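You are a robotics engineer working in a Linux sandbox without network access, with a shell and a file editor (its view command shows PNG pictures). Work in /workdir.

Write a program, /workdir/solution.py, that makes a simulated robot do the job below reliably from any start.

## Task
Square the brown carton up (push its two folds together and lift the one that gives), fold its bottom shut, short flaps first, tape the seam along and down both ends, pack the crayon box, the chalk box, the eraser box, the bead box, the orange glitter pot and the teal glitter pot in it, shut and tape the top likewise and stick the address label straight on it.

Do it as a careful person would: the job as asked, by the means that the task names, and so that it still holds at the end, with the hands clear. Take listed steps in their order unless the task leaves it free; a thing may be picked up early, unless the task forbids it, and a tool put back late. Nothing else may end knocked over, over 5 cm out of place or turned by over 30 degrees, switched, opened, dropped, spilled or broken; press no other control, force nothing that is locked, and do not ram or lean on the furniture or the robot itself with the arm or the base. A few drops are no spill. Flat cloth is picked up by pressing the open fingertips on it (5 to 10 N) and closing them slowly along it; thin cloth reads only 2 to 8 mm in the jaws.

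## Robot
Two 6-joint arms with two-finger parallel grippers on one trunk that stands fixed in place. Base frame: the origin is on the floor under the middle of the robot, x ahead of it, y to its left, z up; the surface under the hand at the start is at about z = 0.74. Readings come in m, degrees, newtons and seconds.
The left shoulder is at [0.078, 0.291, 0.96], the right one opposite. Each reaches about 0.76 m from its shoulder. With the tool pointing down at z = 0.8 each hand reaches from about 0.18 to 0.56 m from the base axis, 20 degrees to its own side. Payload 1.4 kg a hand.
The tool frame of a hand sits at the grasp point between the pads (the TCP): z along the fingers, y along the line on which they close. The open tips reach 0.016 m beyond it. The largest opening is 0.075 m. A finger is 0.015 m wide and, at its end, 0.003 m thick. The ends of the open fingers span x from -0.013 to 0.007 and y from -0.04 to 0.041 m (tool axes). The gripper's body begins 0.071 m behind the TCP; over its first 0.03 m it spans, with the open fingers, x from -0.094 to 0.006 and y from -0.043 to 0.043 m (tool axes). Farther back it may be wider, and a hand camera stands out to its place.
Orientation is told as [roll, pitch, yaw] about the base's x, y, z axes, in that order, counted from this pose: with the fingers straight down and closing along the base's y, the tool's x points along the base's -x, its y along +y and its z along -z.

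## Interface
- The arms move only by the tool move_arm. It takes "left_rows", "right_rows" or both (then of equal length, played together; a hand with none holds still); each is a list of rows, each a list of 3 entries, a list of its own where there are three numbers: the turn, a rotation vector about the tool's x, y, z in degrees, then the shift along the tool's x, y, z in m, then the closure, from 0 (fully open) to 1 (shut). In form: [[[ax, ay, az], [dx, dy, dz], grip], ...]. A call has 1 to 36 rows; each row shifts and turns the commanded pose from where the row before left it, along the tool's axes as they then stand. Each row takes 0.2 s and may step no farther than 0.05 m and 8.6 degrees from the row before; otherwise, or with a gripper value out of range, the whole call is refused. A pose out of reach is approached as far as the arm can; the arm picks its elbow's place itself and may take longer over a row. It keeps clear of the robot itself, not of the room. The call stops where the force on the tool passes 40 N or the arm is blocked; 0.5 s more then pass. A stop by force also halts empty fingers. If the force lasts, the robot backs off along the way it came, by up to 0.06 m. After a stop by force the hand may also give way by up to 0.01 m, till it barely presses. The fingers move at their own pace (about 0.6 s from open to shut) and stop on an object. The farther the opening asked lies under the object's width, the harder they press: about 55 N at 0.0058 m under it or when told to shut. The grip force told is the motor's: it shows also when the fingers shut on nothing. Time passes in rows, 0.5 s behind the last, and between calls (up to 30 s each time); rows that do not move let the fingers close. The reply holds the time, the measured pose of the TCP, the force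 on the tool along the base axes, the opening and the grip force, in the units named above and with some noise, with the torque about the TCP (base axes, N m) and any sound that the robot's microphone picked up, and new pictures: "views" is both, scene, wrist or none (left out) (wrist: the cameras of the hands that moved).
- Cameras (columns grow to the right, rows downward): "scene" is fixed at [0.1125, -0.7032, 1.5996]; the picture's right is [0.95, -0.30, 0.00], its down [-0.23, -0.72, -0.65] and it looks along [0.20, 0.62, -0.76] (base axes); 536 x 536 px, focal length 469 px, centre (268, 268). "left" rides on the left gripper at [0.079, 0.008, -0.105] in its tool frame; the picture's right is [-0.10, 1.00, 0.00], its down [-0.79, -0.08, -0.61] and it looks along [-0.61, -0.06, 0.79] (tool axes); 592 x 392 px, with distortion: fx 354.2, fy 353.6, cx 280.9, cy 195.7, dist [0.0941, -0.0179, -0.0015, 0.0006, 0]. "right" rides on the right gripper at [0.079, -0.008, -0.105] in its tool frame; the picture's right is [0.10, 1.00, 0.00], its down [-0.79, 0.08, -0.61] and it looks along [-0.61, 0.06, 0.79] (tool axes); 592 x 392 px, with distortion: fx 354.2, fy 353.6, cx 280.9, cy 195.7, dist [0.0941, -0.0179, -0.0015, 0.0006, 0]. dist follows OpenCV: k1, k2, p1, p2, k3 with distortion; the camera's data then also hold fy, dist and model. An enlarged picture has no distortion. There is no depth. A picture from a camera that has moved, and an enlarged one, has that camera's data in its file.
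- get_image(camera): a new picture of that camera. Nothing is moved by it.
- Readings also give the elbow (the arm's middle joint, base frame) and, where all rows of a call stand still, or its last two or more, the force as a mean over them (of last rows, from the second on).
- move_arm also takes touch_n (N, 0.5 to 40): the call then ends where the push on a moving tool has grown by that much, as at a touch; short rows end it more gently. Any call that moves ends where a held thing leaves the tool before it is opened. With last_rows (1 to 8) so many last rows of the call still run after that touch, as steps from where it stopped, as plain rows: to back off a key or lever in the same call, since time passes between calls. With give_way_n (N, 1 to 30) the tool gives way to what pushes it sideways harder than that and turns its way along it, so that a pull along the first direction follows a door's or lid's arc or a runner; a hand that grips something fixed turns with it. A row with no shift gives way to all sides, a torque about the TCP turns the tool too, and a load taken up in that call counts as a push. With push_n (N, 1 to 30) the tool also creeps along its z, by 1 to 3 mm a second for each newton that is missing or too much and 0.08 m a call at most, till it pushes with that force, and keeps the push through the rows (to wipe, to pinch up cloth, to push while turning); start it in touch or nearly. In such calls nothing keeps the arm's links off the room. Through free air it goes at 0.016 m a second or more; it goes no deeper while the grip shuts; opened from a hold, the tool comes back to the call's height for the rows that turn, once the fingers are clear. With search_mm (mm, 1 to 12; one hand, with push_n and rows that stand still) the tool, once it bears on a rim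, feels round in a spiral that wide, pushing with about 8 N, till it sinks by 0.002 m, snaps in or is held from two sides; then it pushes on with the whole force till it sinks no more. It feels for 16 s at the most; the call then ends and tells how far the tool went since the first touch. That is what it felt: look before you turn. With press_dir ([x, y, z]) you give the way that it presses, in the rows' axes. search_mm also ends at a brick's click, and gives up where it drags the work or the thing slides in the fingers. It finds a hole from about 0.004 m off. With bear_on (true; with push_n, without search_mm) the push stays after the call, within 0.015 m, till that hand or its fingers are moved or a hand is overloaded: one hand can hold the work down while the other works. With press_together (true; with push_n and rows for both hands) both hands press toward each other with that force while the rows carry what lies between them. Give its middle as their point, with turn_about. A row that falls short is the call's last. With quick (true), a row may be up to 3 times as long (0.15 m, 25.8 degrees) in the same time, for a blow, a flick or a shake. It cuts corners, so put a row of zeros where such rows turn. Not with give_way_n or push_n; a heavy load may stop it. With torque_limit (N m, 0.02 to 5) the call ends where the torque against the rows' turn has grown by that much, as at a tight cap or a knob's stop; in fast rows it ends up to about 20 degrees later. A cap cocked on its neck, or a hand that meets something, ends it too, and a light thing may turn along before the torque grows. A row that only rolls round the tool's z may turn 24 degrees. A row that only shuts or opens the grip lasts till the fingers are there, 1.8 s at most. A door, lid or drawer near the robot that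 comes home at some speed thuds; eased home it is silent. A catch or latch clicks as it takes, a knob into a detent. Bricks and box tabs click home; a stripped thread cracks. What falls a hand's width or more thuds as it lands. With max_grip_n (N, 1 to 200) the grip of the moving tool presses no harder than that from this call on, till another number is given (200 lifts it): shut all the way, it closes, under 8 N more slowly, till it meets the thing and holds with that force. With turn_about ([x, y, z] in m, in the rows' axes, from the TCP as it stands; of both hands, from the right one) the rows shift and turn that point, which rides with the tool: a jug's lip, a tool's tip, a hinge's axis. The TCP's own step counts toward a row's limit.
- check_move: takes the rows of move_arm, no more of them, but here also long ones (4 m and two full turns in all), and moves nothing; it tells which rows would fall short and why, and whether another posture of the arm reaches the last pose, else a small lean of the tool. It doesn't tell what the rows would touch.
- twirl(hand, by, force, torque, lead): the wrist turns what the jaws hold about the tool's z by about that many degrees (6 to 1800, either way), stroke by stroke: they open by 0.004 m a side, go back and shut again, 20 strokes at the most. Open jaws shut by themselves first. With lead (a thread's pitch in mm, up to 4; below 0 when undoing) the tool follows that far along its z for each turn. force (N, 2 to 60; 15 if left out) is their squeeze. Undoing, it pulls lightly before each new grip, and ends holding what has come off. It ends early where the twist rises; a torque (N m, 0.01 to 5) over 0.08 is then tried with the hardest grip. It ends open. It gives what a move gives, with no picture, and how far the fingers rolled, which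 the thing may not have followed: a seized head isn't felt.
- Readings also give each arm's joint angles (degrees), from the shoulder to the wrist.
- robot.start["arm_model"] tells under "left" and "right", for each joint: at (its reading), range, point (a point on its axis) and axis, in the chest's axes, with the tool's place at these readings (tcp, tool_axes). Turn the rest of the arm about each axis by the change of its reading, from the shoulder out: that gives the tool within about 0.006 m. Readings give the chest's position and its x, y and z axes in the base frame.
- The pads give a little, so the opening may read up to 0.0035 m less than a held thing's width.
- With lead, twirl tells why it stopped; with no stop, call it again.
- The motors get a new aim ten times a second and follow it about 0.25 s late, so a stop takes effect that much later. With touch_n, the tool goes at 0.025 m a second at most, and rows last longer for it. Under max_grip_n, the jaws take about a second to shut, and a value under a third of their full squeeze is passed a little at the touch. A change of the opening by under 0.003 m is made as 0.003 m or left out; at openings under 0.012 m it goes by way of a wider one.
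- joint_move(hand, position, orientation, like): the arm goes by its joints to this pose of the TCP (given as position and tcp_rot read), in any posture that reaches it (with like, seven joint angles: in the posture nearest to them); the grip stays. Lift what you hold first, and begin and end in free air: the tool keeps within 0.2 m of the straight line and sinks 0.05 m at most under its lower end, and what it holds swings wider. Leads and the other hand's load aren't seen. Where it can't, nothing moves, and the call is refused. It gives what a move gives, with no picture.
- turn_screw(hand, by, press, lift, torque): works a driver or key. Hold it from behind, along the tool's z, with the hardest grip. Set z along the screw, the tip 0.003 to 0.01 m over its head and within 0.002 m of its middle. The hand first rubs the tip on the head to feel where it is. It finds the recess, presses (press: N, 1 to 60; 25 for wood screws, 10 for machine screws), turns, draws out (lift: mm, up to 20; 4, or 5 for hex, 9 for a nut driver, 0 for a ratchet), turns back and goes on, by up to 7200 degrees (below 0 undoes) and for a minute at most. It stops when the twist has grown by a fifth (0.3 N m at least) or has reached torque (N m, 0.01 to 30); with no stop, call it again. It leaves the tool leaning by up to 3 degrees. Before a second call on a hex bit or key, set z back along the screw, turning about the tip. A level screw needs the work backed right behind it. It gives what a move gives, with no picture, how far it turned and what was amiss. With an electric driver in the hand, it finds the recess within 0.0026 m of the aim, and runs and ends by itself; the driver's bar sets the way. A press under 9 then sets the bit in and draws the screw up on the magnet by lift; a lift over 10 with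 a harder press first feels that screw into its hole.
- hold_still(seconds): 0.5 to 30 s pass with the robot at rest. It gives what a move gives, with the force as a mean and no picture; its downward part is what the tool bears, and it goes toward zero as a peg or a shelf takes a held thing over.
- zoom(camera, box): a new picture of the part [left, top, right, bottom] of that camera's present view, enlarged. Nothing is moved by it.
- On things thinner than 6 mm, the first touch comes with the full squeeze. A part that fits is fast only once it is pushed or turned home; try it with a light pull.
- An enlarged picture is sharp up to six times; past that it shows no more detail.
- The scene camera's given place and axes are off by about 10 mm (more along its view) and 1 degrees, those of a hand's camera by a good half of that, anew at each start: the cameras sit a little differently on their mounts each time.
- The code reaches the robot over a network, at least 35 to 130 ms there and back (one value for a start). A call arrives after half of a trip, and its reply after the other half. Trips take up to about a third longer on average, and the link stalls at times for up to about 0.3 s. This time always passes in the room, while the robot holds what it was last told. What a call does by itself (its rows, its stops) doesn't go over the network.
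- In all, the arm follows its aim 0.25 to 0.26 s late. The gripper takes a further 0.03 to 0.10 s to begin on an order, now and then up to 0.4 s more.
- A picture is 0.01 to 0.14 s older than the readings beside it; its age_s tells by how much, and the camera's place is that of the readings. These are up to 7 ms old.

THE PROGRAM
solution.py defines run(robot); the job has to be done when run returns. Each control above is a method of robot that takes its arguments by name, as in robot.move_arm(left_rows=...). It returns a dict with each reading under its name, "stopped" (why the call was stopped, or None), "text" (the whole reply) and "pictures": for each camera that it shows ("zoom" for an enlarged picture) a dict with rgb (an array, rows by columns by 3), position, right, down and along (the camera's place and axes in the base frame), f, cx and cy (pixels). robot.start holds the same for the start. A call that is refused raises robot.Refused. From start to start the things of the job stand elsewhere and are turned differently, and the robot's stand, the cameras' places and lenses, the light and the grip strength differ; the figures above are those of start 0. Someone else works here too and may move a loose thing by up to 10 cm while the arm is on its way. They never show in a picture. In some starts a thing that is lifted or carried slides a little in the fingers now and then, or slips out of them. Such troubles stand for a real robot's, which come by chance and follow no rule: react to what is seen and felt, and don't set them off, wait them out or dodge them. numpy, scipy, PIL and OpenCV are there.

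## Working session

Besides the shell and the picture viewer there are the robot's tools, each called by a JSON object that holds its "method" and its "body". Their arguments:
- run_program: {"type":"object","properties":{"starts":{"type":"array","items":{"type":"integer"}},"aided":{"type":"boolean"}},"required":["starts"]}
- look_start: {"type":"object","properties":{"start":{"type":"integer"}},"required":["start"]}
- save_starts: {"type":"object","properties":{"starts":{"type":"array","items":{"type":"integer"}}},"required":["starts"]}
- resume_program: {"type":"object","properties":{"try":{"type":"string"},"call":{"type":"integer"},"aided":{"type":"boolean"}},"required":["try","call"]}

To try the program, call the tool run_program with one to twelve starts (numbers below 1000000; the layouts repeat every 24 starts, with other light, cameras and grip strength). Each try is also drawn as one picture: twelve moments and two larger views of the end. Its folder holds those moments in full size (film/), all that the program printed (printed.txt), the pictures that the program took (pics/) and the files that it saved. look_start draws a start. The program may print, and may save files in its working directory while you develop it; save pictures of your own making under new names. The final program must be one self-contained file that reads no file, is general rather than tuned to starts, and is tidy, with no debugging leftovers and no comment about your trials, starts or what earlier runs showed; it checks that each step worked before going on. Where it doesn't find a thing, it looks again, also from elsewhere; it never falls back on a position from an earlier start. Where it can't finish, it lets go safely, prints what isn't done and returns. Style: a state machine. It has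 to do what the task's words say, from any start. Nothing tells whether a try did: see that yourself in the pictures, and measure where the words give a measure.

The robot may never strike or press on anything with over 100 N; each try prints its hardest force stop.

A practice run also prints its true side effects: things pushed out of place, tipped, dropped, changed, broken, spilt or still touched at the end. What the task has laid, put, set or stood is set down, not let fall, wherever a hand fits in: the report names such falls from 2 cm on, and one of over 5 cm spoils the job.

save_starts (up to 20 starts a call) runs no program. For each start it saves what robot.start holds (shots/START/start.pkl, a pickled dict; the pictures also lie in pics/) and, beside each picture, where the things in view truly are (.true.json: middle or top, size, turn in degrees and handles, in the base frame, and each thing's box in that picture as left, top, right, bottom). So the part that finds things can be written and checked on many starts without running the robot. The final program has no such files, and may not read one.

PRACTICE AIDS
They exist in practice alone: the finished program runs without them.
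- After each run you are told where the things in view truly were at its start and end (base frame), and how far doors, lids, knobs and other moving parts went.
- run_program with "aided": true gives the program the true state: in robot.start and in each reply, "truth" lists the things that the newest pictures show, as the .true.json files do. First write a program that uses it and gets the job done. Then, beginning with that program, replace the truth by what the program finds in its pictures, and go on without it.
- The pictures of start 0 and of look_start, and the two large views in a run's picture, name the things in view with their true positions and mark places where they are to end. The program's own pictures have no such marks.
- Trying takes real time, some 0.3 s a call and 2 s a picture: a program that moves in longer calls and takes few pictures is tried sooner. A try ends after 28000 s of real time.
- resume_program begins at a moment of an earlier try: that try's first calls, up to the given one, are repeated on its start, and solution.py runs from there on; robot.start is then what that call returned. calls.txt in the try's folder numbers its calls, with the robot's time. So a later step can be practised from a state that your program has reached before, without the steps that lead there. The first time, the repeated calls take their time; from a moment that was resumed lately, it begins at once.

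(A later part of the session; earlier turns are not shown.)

View /workdir/tmp/m.png

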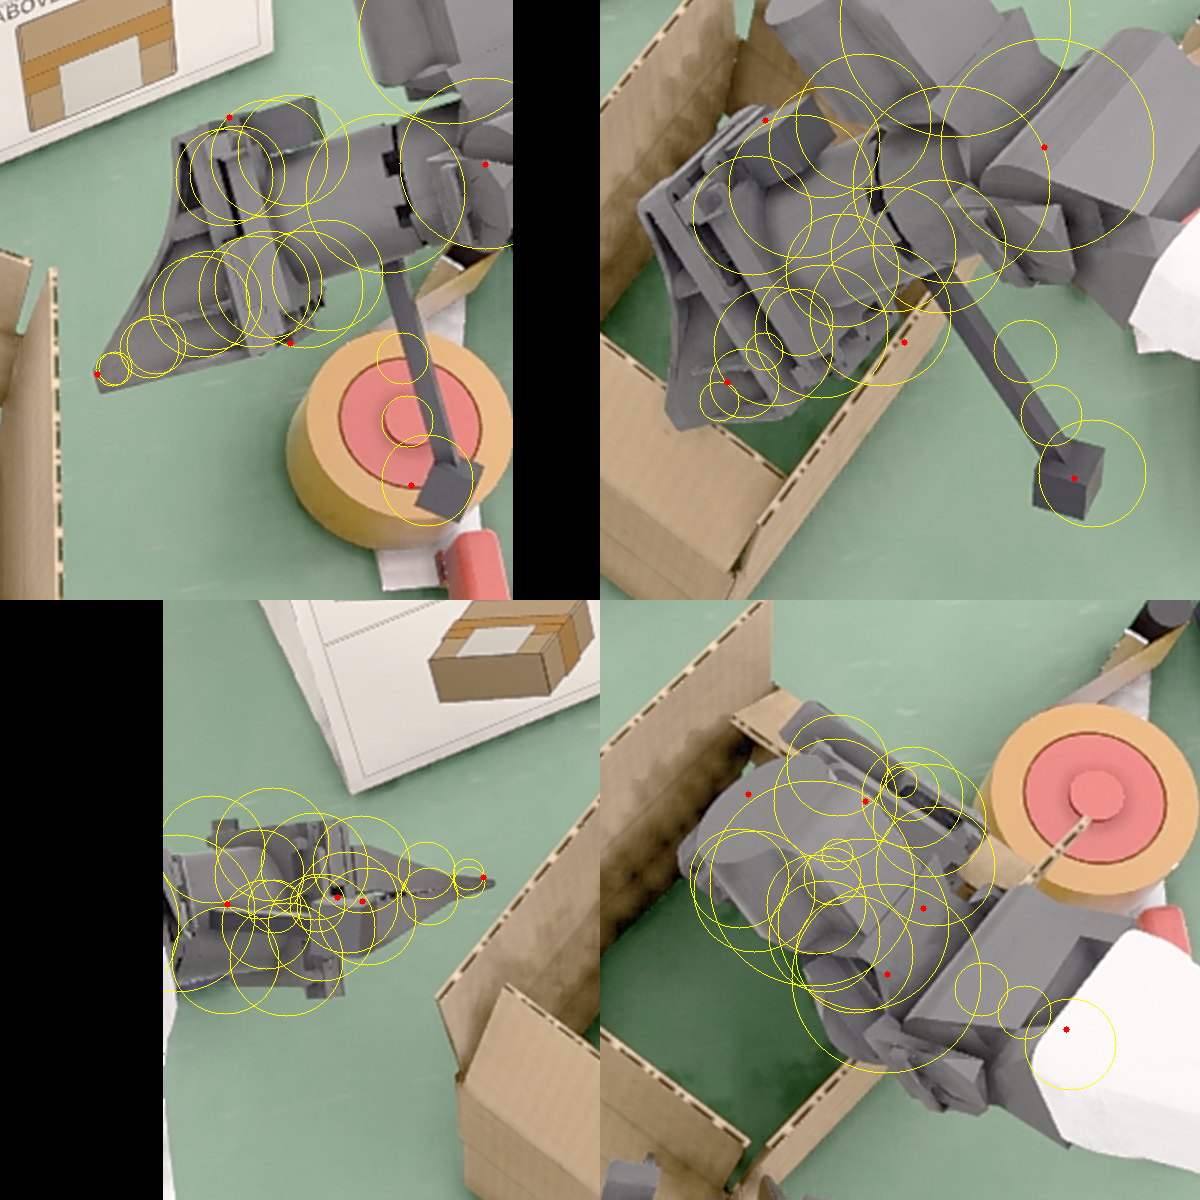

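```bash
cd /workdir; wc -l src/*.py dev/*.py
```

```text
   136 src/a_head.py
   207 src/b_arm.py
   133 src/c_cam.py
   338 src/d_body.py
   171 src/e_flat.py
    84 src/f_carton.py
    47 src/h_job.py
    57 dev/cam.py
    16 dev/ck.py
    20 dev/clamplib.py
    18 dev/col.py
   124 dev/devlib.py
    43 dev/e1.py
    13 dev/e10.py
    15 dev/e11.py
    11 dev/e12.py
    23 dev/e13.py
    39 dev/e14.py
    30 dev/e15.py
    25 dev/e16.py
    25 dev/e17.py
    31 dev/e18.py
    21 dev/e19.py
    22 dev/e2.py
    16 dev/e20.py
     8 dev/e21.py
    20 dev/e22.py
    15 dev/e23.py
    43 dev/e24.py
    46 dev/e25.py
    52 dev/e26.py
    17 dev/e26b.py
    33 dev/e27.py
    23 dev/e27b.py
    93 dev/e28.py
    23 dev/e28b.py
    48 dev/e29.py
    13 dev/e29b.py
    23 dev/e3.py
    50 dev/e30.py
    17 dev/e30b.py
    18 dev/e31.py
    19 dev/e32.py
     9 dev/e32b.py
    16 dev/e33.py
    29 dev/e34.py
    66 dev/e35.py
    98 dev/e36.py
    87 dev/e37.py
    30 dev/e4.py
    13 dev/e5.py
    16 dev/e6.py
    17 dev/e7.py
    23 dev/e8.py
    13 dev/e9.py
    62 dev/fitcal.py
    14 dev/fitk.py
    50 dev/fitkin.py
     9 dev/fk2.py
    33 dev/fl.py
    85 dev/flaps.py
    70 dev/fold.py
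    14 dev/gunlib.py
    17 dev/gunortho.py
    91 dev/kin.py
    13 dev/layouts.py
    13 dev/mont.py
    15 dev/off.py
    13 dev/ortho.py
    12 dev/ortho2.py
    16 dev/reach1.py
    16 dev/reach2.py
    27 dev/reach3.py
    20 dev/reach4.py
     9 dev/reach5.py
    11 dev/reach6.py
    18 dev/reach7.py
     5 dev/short.py
    35 dev/sq2.py
    20 dev/sqlib.py
    10 dev/sqz.py
    33 dev/tcal.py
     8 dev/tcal2.py
    15 dev/trk.py
    10 dev/x38.py
    16 dev/x39.py
    15 dev/x40.py
     8 dev/x41.py
  3446 total
```

```bash
cd /workdir; cat src/a_head.py src/b_arm.py
```

```text
"""Erect, tape, pack, close and label a carton with two soft arms.

The job is a state machine (class Job). The arms first calibrate themselves on the flat carton.
Lengths are in metres, angles in degrees, places in the robot's base frame.
"""
import re
from collections import namedtuple

import cv2
import numpy as np
from scipy import ndimage
from scipy.optimize import least_squares
from scipy.spatial.transform import Rotation

X, Y, Z = np.eye(3)
HANDS = ("left", "right")
SIDE = {"left": 1.0, "right": -1.0}
TABLE = 0.74


class Trouble(Exception):
    """A step did not work and could not be put right."""


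# ---------------------------------------------------------------- geometry

def vec(*numbers):
    return np.array(numbers, float)


def norm(v):
    return float(np.linalg.norm(v))


def unit(v):
    return np.asarray(v, float) / (np.linalg.norm(v, axis=-1, keepdims=True) + 1e-12)


def dot(a, b):
    return (a * b).sum(-1)


def sin(degrees):
    return np.sin(np.radians(degrees))


def cos(degrees):
    return np.cos(np.radians(degrees))


def angle_of(x, y):
    return np.degrees(np.arctan2(y, x))


def heading(v):
    return float(angle_of(v[0], v[1]))


def wrap(angle, period=360.0):
    return (angle + period / 2) % period - period / 2


def rot(axis, degrees):
    x, y, z = unit(axis)
    cross = np.array([[0, -z, y], [z, 0, -x], [-y, x, 0]])
    return np.eye(3) + sin(degrees) * cross + (1 - cos(degrees)) * cross @ cross


def rotvec(R):
    return np.degrees(Rotation.from_matrix(R).as_rotvec())


def from_rotvec(v):
    return rot(v, norm(v))


def axes(z, x=None, y=None):
    """Right-handed axes from the z axis and a hint for one of the others."""
    z = unit(z)
    y = unit(np.cross(z, x)) if x is not None else unit(np.asarray(y, float) - np.dot(y, z) * z)
    return np.column_stack([np.cross(y, z), y, z])


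class Pose(namedtuple("Pose", "p R")):
    """A place and a turn. `a @ b` chains poses, `a @ points` maps points out of the frame."""

    def __matmul__(self, other):
        if isinstance(other, Pose):
            return Pose(self.p + self.R @ other.p, self.R @ other.R)
        return self.p + np.asarray(other, float) @ self.R.T

    def inverse(self):
        return Pose(-self.R.T @ self.p, self.R.T)

    def local(self, points):
        return (np.asarray(points, float) - self.p) @ self.R

    def shifted(self, by):
        return Pose(self.p + by, self.R)

    def turned(self, R, about):
        return Pose(about + R @ (self.p - about), R @ self.R)

    def toward(self, other, part):
        turn = from_rotvec(part * rotvec(self.R.T @ other.R))
        return Pose(self.p + part * (other.p - self.p), self.R @ turn)

    @property
    def yaw(self):
        return heading(self.R[:, 0])


def stack(poses):
    return Pose(np.array([pose.p for pose in poses]), np.array([pose.R for pose in poses]))


def level(x, y, z, yaw):
    return Pose(vec(x, y, z), rot(Z, yaw))


Block = namedtuple("Block", "pose half")


def block(frame, low, high):
    """The box between two corners of a frame."""
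    low, high = np.asarray(low, float), np.asarray(high, float)
    return Block(Pose(frame @ ((low + high) / 2), frame.R), np.abs(high - low) / 2)


def distance_to(box, points):
    beyond = np.abs(box.pose.local(points)) - box.half
    return np.linalg.norm(np.maximum(beyond, 0), axis=-1) + np.minimum(beyond.max(-1), 0)


BASE = level(0, 0, 0, 0)


# ---------------------------------------------------------------- the arms

DOWN = np.diag([-1.0, 1.0, -1.0])
TIP = vec(-0.003, 0, 0.016)
WIDEST = 0.075
LIMITS = vec((-148, 173), (-88, 118), (2, 175), (-88, 88), (2, 178), (-118, 118))
FRICTION = vec(0.25, 1.05, 0.9, 1.05, 0.95, 0.9)
WIND_UP = 0.075
STIFFNESS = np.radians(vec(80, 80, 80, 10, 10, 10))

# An arm's errors: joint zeros, shift and tilt of its foot, sag of four joints under their load,
# shift and tilt of its camera. The usual values, and how far they may lie from them.
USUAL_ERRORS = vec(0, 0, .3, 1.2, .8, 0, .006, 0, 0, 0, -.8, 0, .06, .04, .45, .9, 0, 0, 0, 0, 0, 0)
ERROR_SPREAD = vec(.3, .8, .6, 1.5, 1.5, 6, .006, .005, .005, .5, .6, .3, .06, .08, .2, .4,
                   .005, .005, .005, .45, .45, .45)

# Balls that cover the hand, in the tool's axes: x, y, z, radius.
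FINGER_BALLS = vec((-.003, .002, .008, .008), (-.008, .006, -.012, .014), (-.02, .012, -.04, .023),
                   (-.02, .014, -.065, .025), (-.07, .012, -.065, .022))
TIP_BALLS = [9, 14]
PALM_BALLS = vec(*[(x, y, -.088, .026) for x in (-.016, -.072) for y in (-.026, .026)],
                 (-.044, 0, -.125, .036), (.025, 0, -.115, .012), (.052, 0, -.11, .012),
                 (.079, 0, -.112, .021))


def chain(hand, q):
    """Tool places, tool axes, points along the links and joint loads for rows of joint angles."""
    s = SIDE[hand]
    q = np.atleast_2d(q)[:, :, None]
    out = cos(q[:, 0]) * X - s * sin(q[:, 0]) * Y
    across = np.cross(Z, out)

    def pitched(angle):
        return cos(angle) * out - sin(angle) * Z, sin(angle) * out + cos(angle) * Z

    shoulder = vec(.06, .3 * s, .96) + .02 * out
    elbow = shoulder + .264 * pitched(q[:, 1])[1]
    ahead, above = pitched(q[:, 1] + q[:, 2] - 90)
    wrist = elbow + .245 * ahead + .06 * above
    link, up = pitched(q[:, 1] + q[:, 2] + q[:, 3] - 90)
    knuckle = wrist + .074 * link
    swing, roll = s * (q[:, 4] - 90), -s * q[:, 5]
    z = cos(swing) * link + sin(swing) * across
    side = cos(swing) * across - sin(swing) * link
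    x = sin(roll) * side - cos(roll) * up
    p = knuckle + .1663 * z + .044 * x
    masses = [(1, 1.47, (shoulder + elbow) / 2), (2, .98, (elbow + wrist) / 2),
              (3, .47, .3 * wrist + .7 * knuckle), (4, 1.0, knuckle + .052 * z)]
    joints = [(1, shoulder, across), (2, elbow, across), (3, wrist, across), (4, knuckle, s * up)]
    loads = [sum((np.cross(middle - at, -9.81 * mass * Z) * axis).sum(1)
                 for link_number, mass, middle in masses if link_number >= number)
             for number, at, axis in joints]
    links = [shoulder, elbow, elbow + .06 * above, wrist, knuckle, knuckle + .055 * up]
    return p, np.stack([x, np.cross(z, x), z], -1), np.stack(links, 1), np.stack(loads, 1)


def joint_angles(hand, pose):
    """The joint angles (elbow up) of one or many tool poses; beyond reach the elbow leaves its range."""
    s = SIDE[hand]
    x, z = pose.R[..., 0], pose.R[..., 2]
    knuckle = pose.p - .1663 * z - .044 * x - vec(.06, .3 * s, .96)
    out = unit(knuckle * vec(1, 1, 0))
    across = np.cross(Z, out)
    link = unit(z - dot(z, across)[..., None] * across)
    wrist = knuckle - .074 * link - .02 * out
    upper, fore = .264, np.hypot(.245, .06)
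    span = (dot(wrist, wrist) - upper ** 2 - fore ** 2) / (2 * upper * fore)
    bend = np.degrees(np.arccos(np.clip(span, -1, 1)))
    q2 = angle_of(wrist[..., 2], dot(wrist, out)) - angle_of(upper + fore * cos(bend), fore * sin(bend))
    q3 = bend + angle_of(.245, .06) - 100 * np.maximum(span - 1, 0)
    q4 = wrap(angle_of(dot(link, out), -link[..., 2]) - q2 - q3 + 90)
    q5 = 90 + s * angle_of(dot(z, link), dot(z, across))
    under = np.cross(across, link)
    q6 = -s * angle_of(dot(under, x), dot(np.cross(under, x), z))
    return np.stack([-s * angle_of(out[..., 0], out[..., 1]), q2, q3, q4, q5, q6], -1)


def levers(hand, q, point):
    """Joint torques (rows) for a newton along each base axis (columns) at a point of the tool."""
    p, R, _, _ = chain(hand, q + .01 * np.vstack([np.zeros(6), np.eye(6)]))
    places = p + R @ point
    return (places[1:] - places[0]) / np.radians(.01)


def room_in_joints(q):
    """Degrees left to the nearest joint stop, to a straight elbow or to a locked wrist."""
    q = np.asarray(q)
    stops = np.minimum(q - LIMITS[:, 0], LIMITS[:, 1] - q).min(-1)
    return np.minimum(stops, np.minimum(q[..., 2] - 24, 78 - np.abs(q[..., 4] - 90)))


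def foot_error(hand, errors):
    foot, tilt = vec(.06, .3 * SIDE[hand], .919), from_rotvec(errors[9:12])
    return Pose(foot - tilt @ foot + errors[6:9], tilt)


def joint_errors(hand, q, errors):
    return errors[:6] + np.pad(errors[12:16] * chain(hand, q)[3], ((0, 0), (1, 1)))


def true_chain(hand, q, errors):
    """Where the tool and the links really are at these motor angles."""
    p, R, links, _ = chain(hand, q + joint_errors(hand, q, errors))
    foot = foot_error(hand, errors)
    return foot @ p, foot.R @ R, foot @ links


def read_pose(reply, hand):
    turn = Rotation.from_euler("xyz", reply[hand + "_tcp_rot"], degrees=True).as_matrix()
    return Pose(np.array(reply[hand + "_position"], float), turn @ DOWN)


def pointing(toward, tilt, roll=0.0):
    """Tool axes: straight down, then tilted so that the fingers point toward a heading, then rolled."""
    return rot(Z, toward) @ rot(Y, -tilt) @ DOWN @ rot(Z, roll)


def tip_at(point, R):
    """The tool pose that puts the middle between the fingertips at a point."""
    return Pose(np.asarray(point, float) - R @ TIP, R)


def drawn_back(pose, distance):
    return pose.shifted(-distance * pose.R[:, 2])


def closure(width):
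    return float(np.clip(1 - width / WIDEST, 0, 1))


class Arm:
    """One arm: its calibration, its last readings and what it was last told."""

    def __init__(self, hand, reply):
        self.hand = hand
        self.errors = USUAL_ERRORS.copy()
        self.sent = read_pose(reply, hand)
        self.q = self.aim = joint_angles(hand, self.sent)
        self.lead = self.bias = np.zeros(6)
        self.force, self.presses_at = np.zeros(3), TIP
        self.weight, self.weight_at = 0.0, TIP
        self.width = reply[hand + "_gripper_width"]
        self.grip = closure(self.width)
        self.load = np.zeros((0, 4))
        picture = reply["pictures"][hand]
        self.mount = self.sent.inverse() @ Camera(picture).pose

    def read(self, reply):
        self.q = joint_angles(self.hand, read_pose(reply, self.hand))
        self.width = reply[self.hand + "_gripper_width"]

    def pose_at(self, q):
        p, R, _ = true_chain(self.hand, q, self.errors)
        return Pose(p[0], R[0])

    @property
    def strain(self):
        """How far each motor is behind its command."""
        return self.aim + self.lead + self.bias - self.q

    def bias_for(self, q, force):
        """How far beyond these angles the soft motors must be sent to bear the load and press."""
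        if not self.weight and not force.any():
            return np.zeros(6)
        return (levers(self.hand, q, self.presses_at) @ force
                + levers(self.hand, q, self.weight_at)[:, 2] * self.weight) / STIFFNESS

    @property
    def felt(self):
        """The force with which the hand presses, reckoned from the motors' strain."""
        per_newton = levers(self.hand, self.q, self.presses_at) / STIFFNESS[:, None]
        strain = self.strain - self.bias_for(self.q, np.zeros(3))
        return np.linalg.lstsq(per_newton / FRICTION[:, None], strain / FRICTION, rcond=None)[0]

    @property
    def pose(self):
        return self.pose_at(self.q - WIND_UP * self.strain)

    @property
    def aimed(self):
        return self.pose_at(self.aim)

    @property
    def tip(self):
        return self.pose @ TIP

    def angles(self, pose):
        """The motor angles that really bring the tool to a pose, or to each of a stack of poses."""
        foot = foot_error(self.hand, self.errors).inverse()
        q = joint_angles(self.hand, Pose(foot @ pose.p, foot.R @ pose.R))
        return q - joint_errors(self.hand, q.reshape(-1, 6), self.errors).reshape(q.shape)

    def room(self, *poses):
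        return float(room_in_joints(self.angles(stack(poses))).min())

    def balls(self, q, width=None):
        """Middles (rows by balls by 3) and radii of balls that cover the arm and its load."""
        p, R, links = true_chain(self.hand, q, self.errors)
        finger = FINGER_BALLS + vec(0, (self.width if width is None else width) / 2, 0, 0)
        tool = np.vstack([finger, finger * vec(1, -1, 1, 1), PALM_BALLS, self.load])
        spots = [(0, 1, .5, .05), (0, 1, .8, .05), (1, 2, .3, .06), (2, 3, .25, .04), (2, 3, .5, .04),
                 (2, 3, .75, .04), (2, 3, 1, .045), (3, 4, 1, .038), (4, 5, 1, .04)]
        along = np.stack([links[:, a] + part * (links[:, b] - links[:, a]) for a, b, part, _ in spots], 1)
        middles = np.concatenate([along, p[:, None] + np.einsum("nij,kj->nki", R, tool[:, :3])], 1)
        return middles, np.r_[[spot[3] for spot in spots], tool[:, 3]]
```

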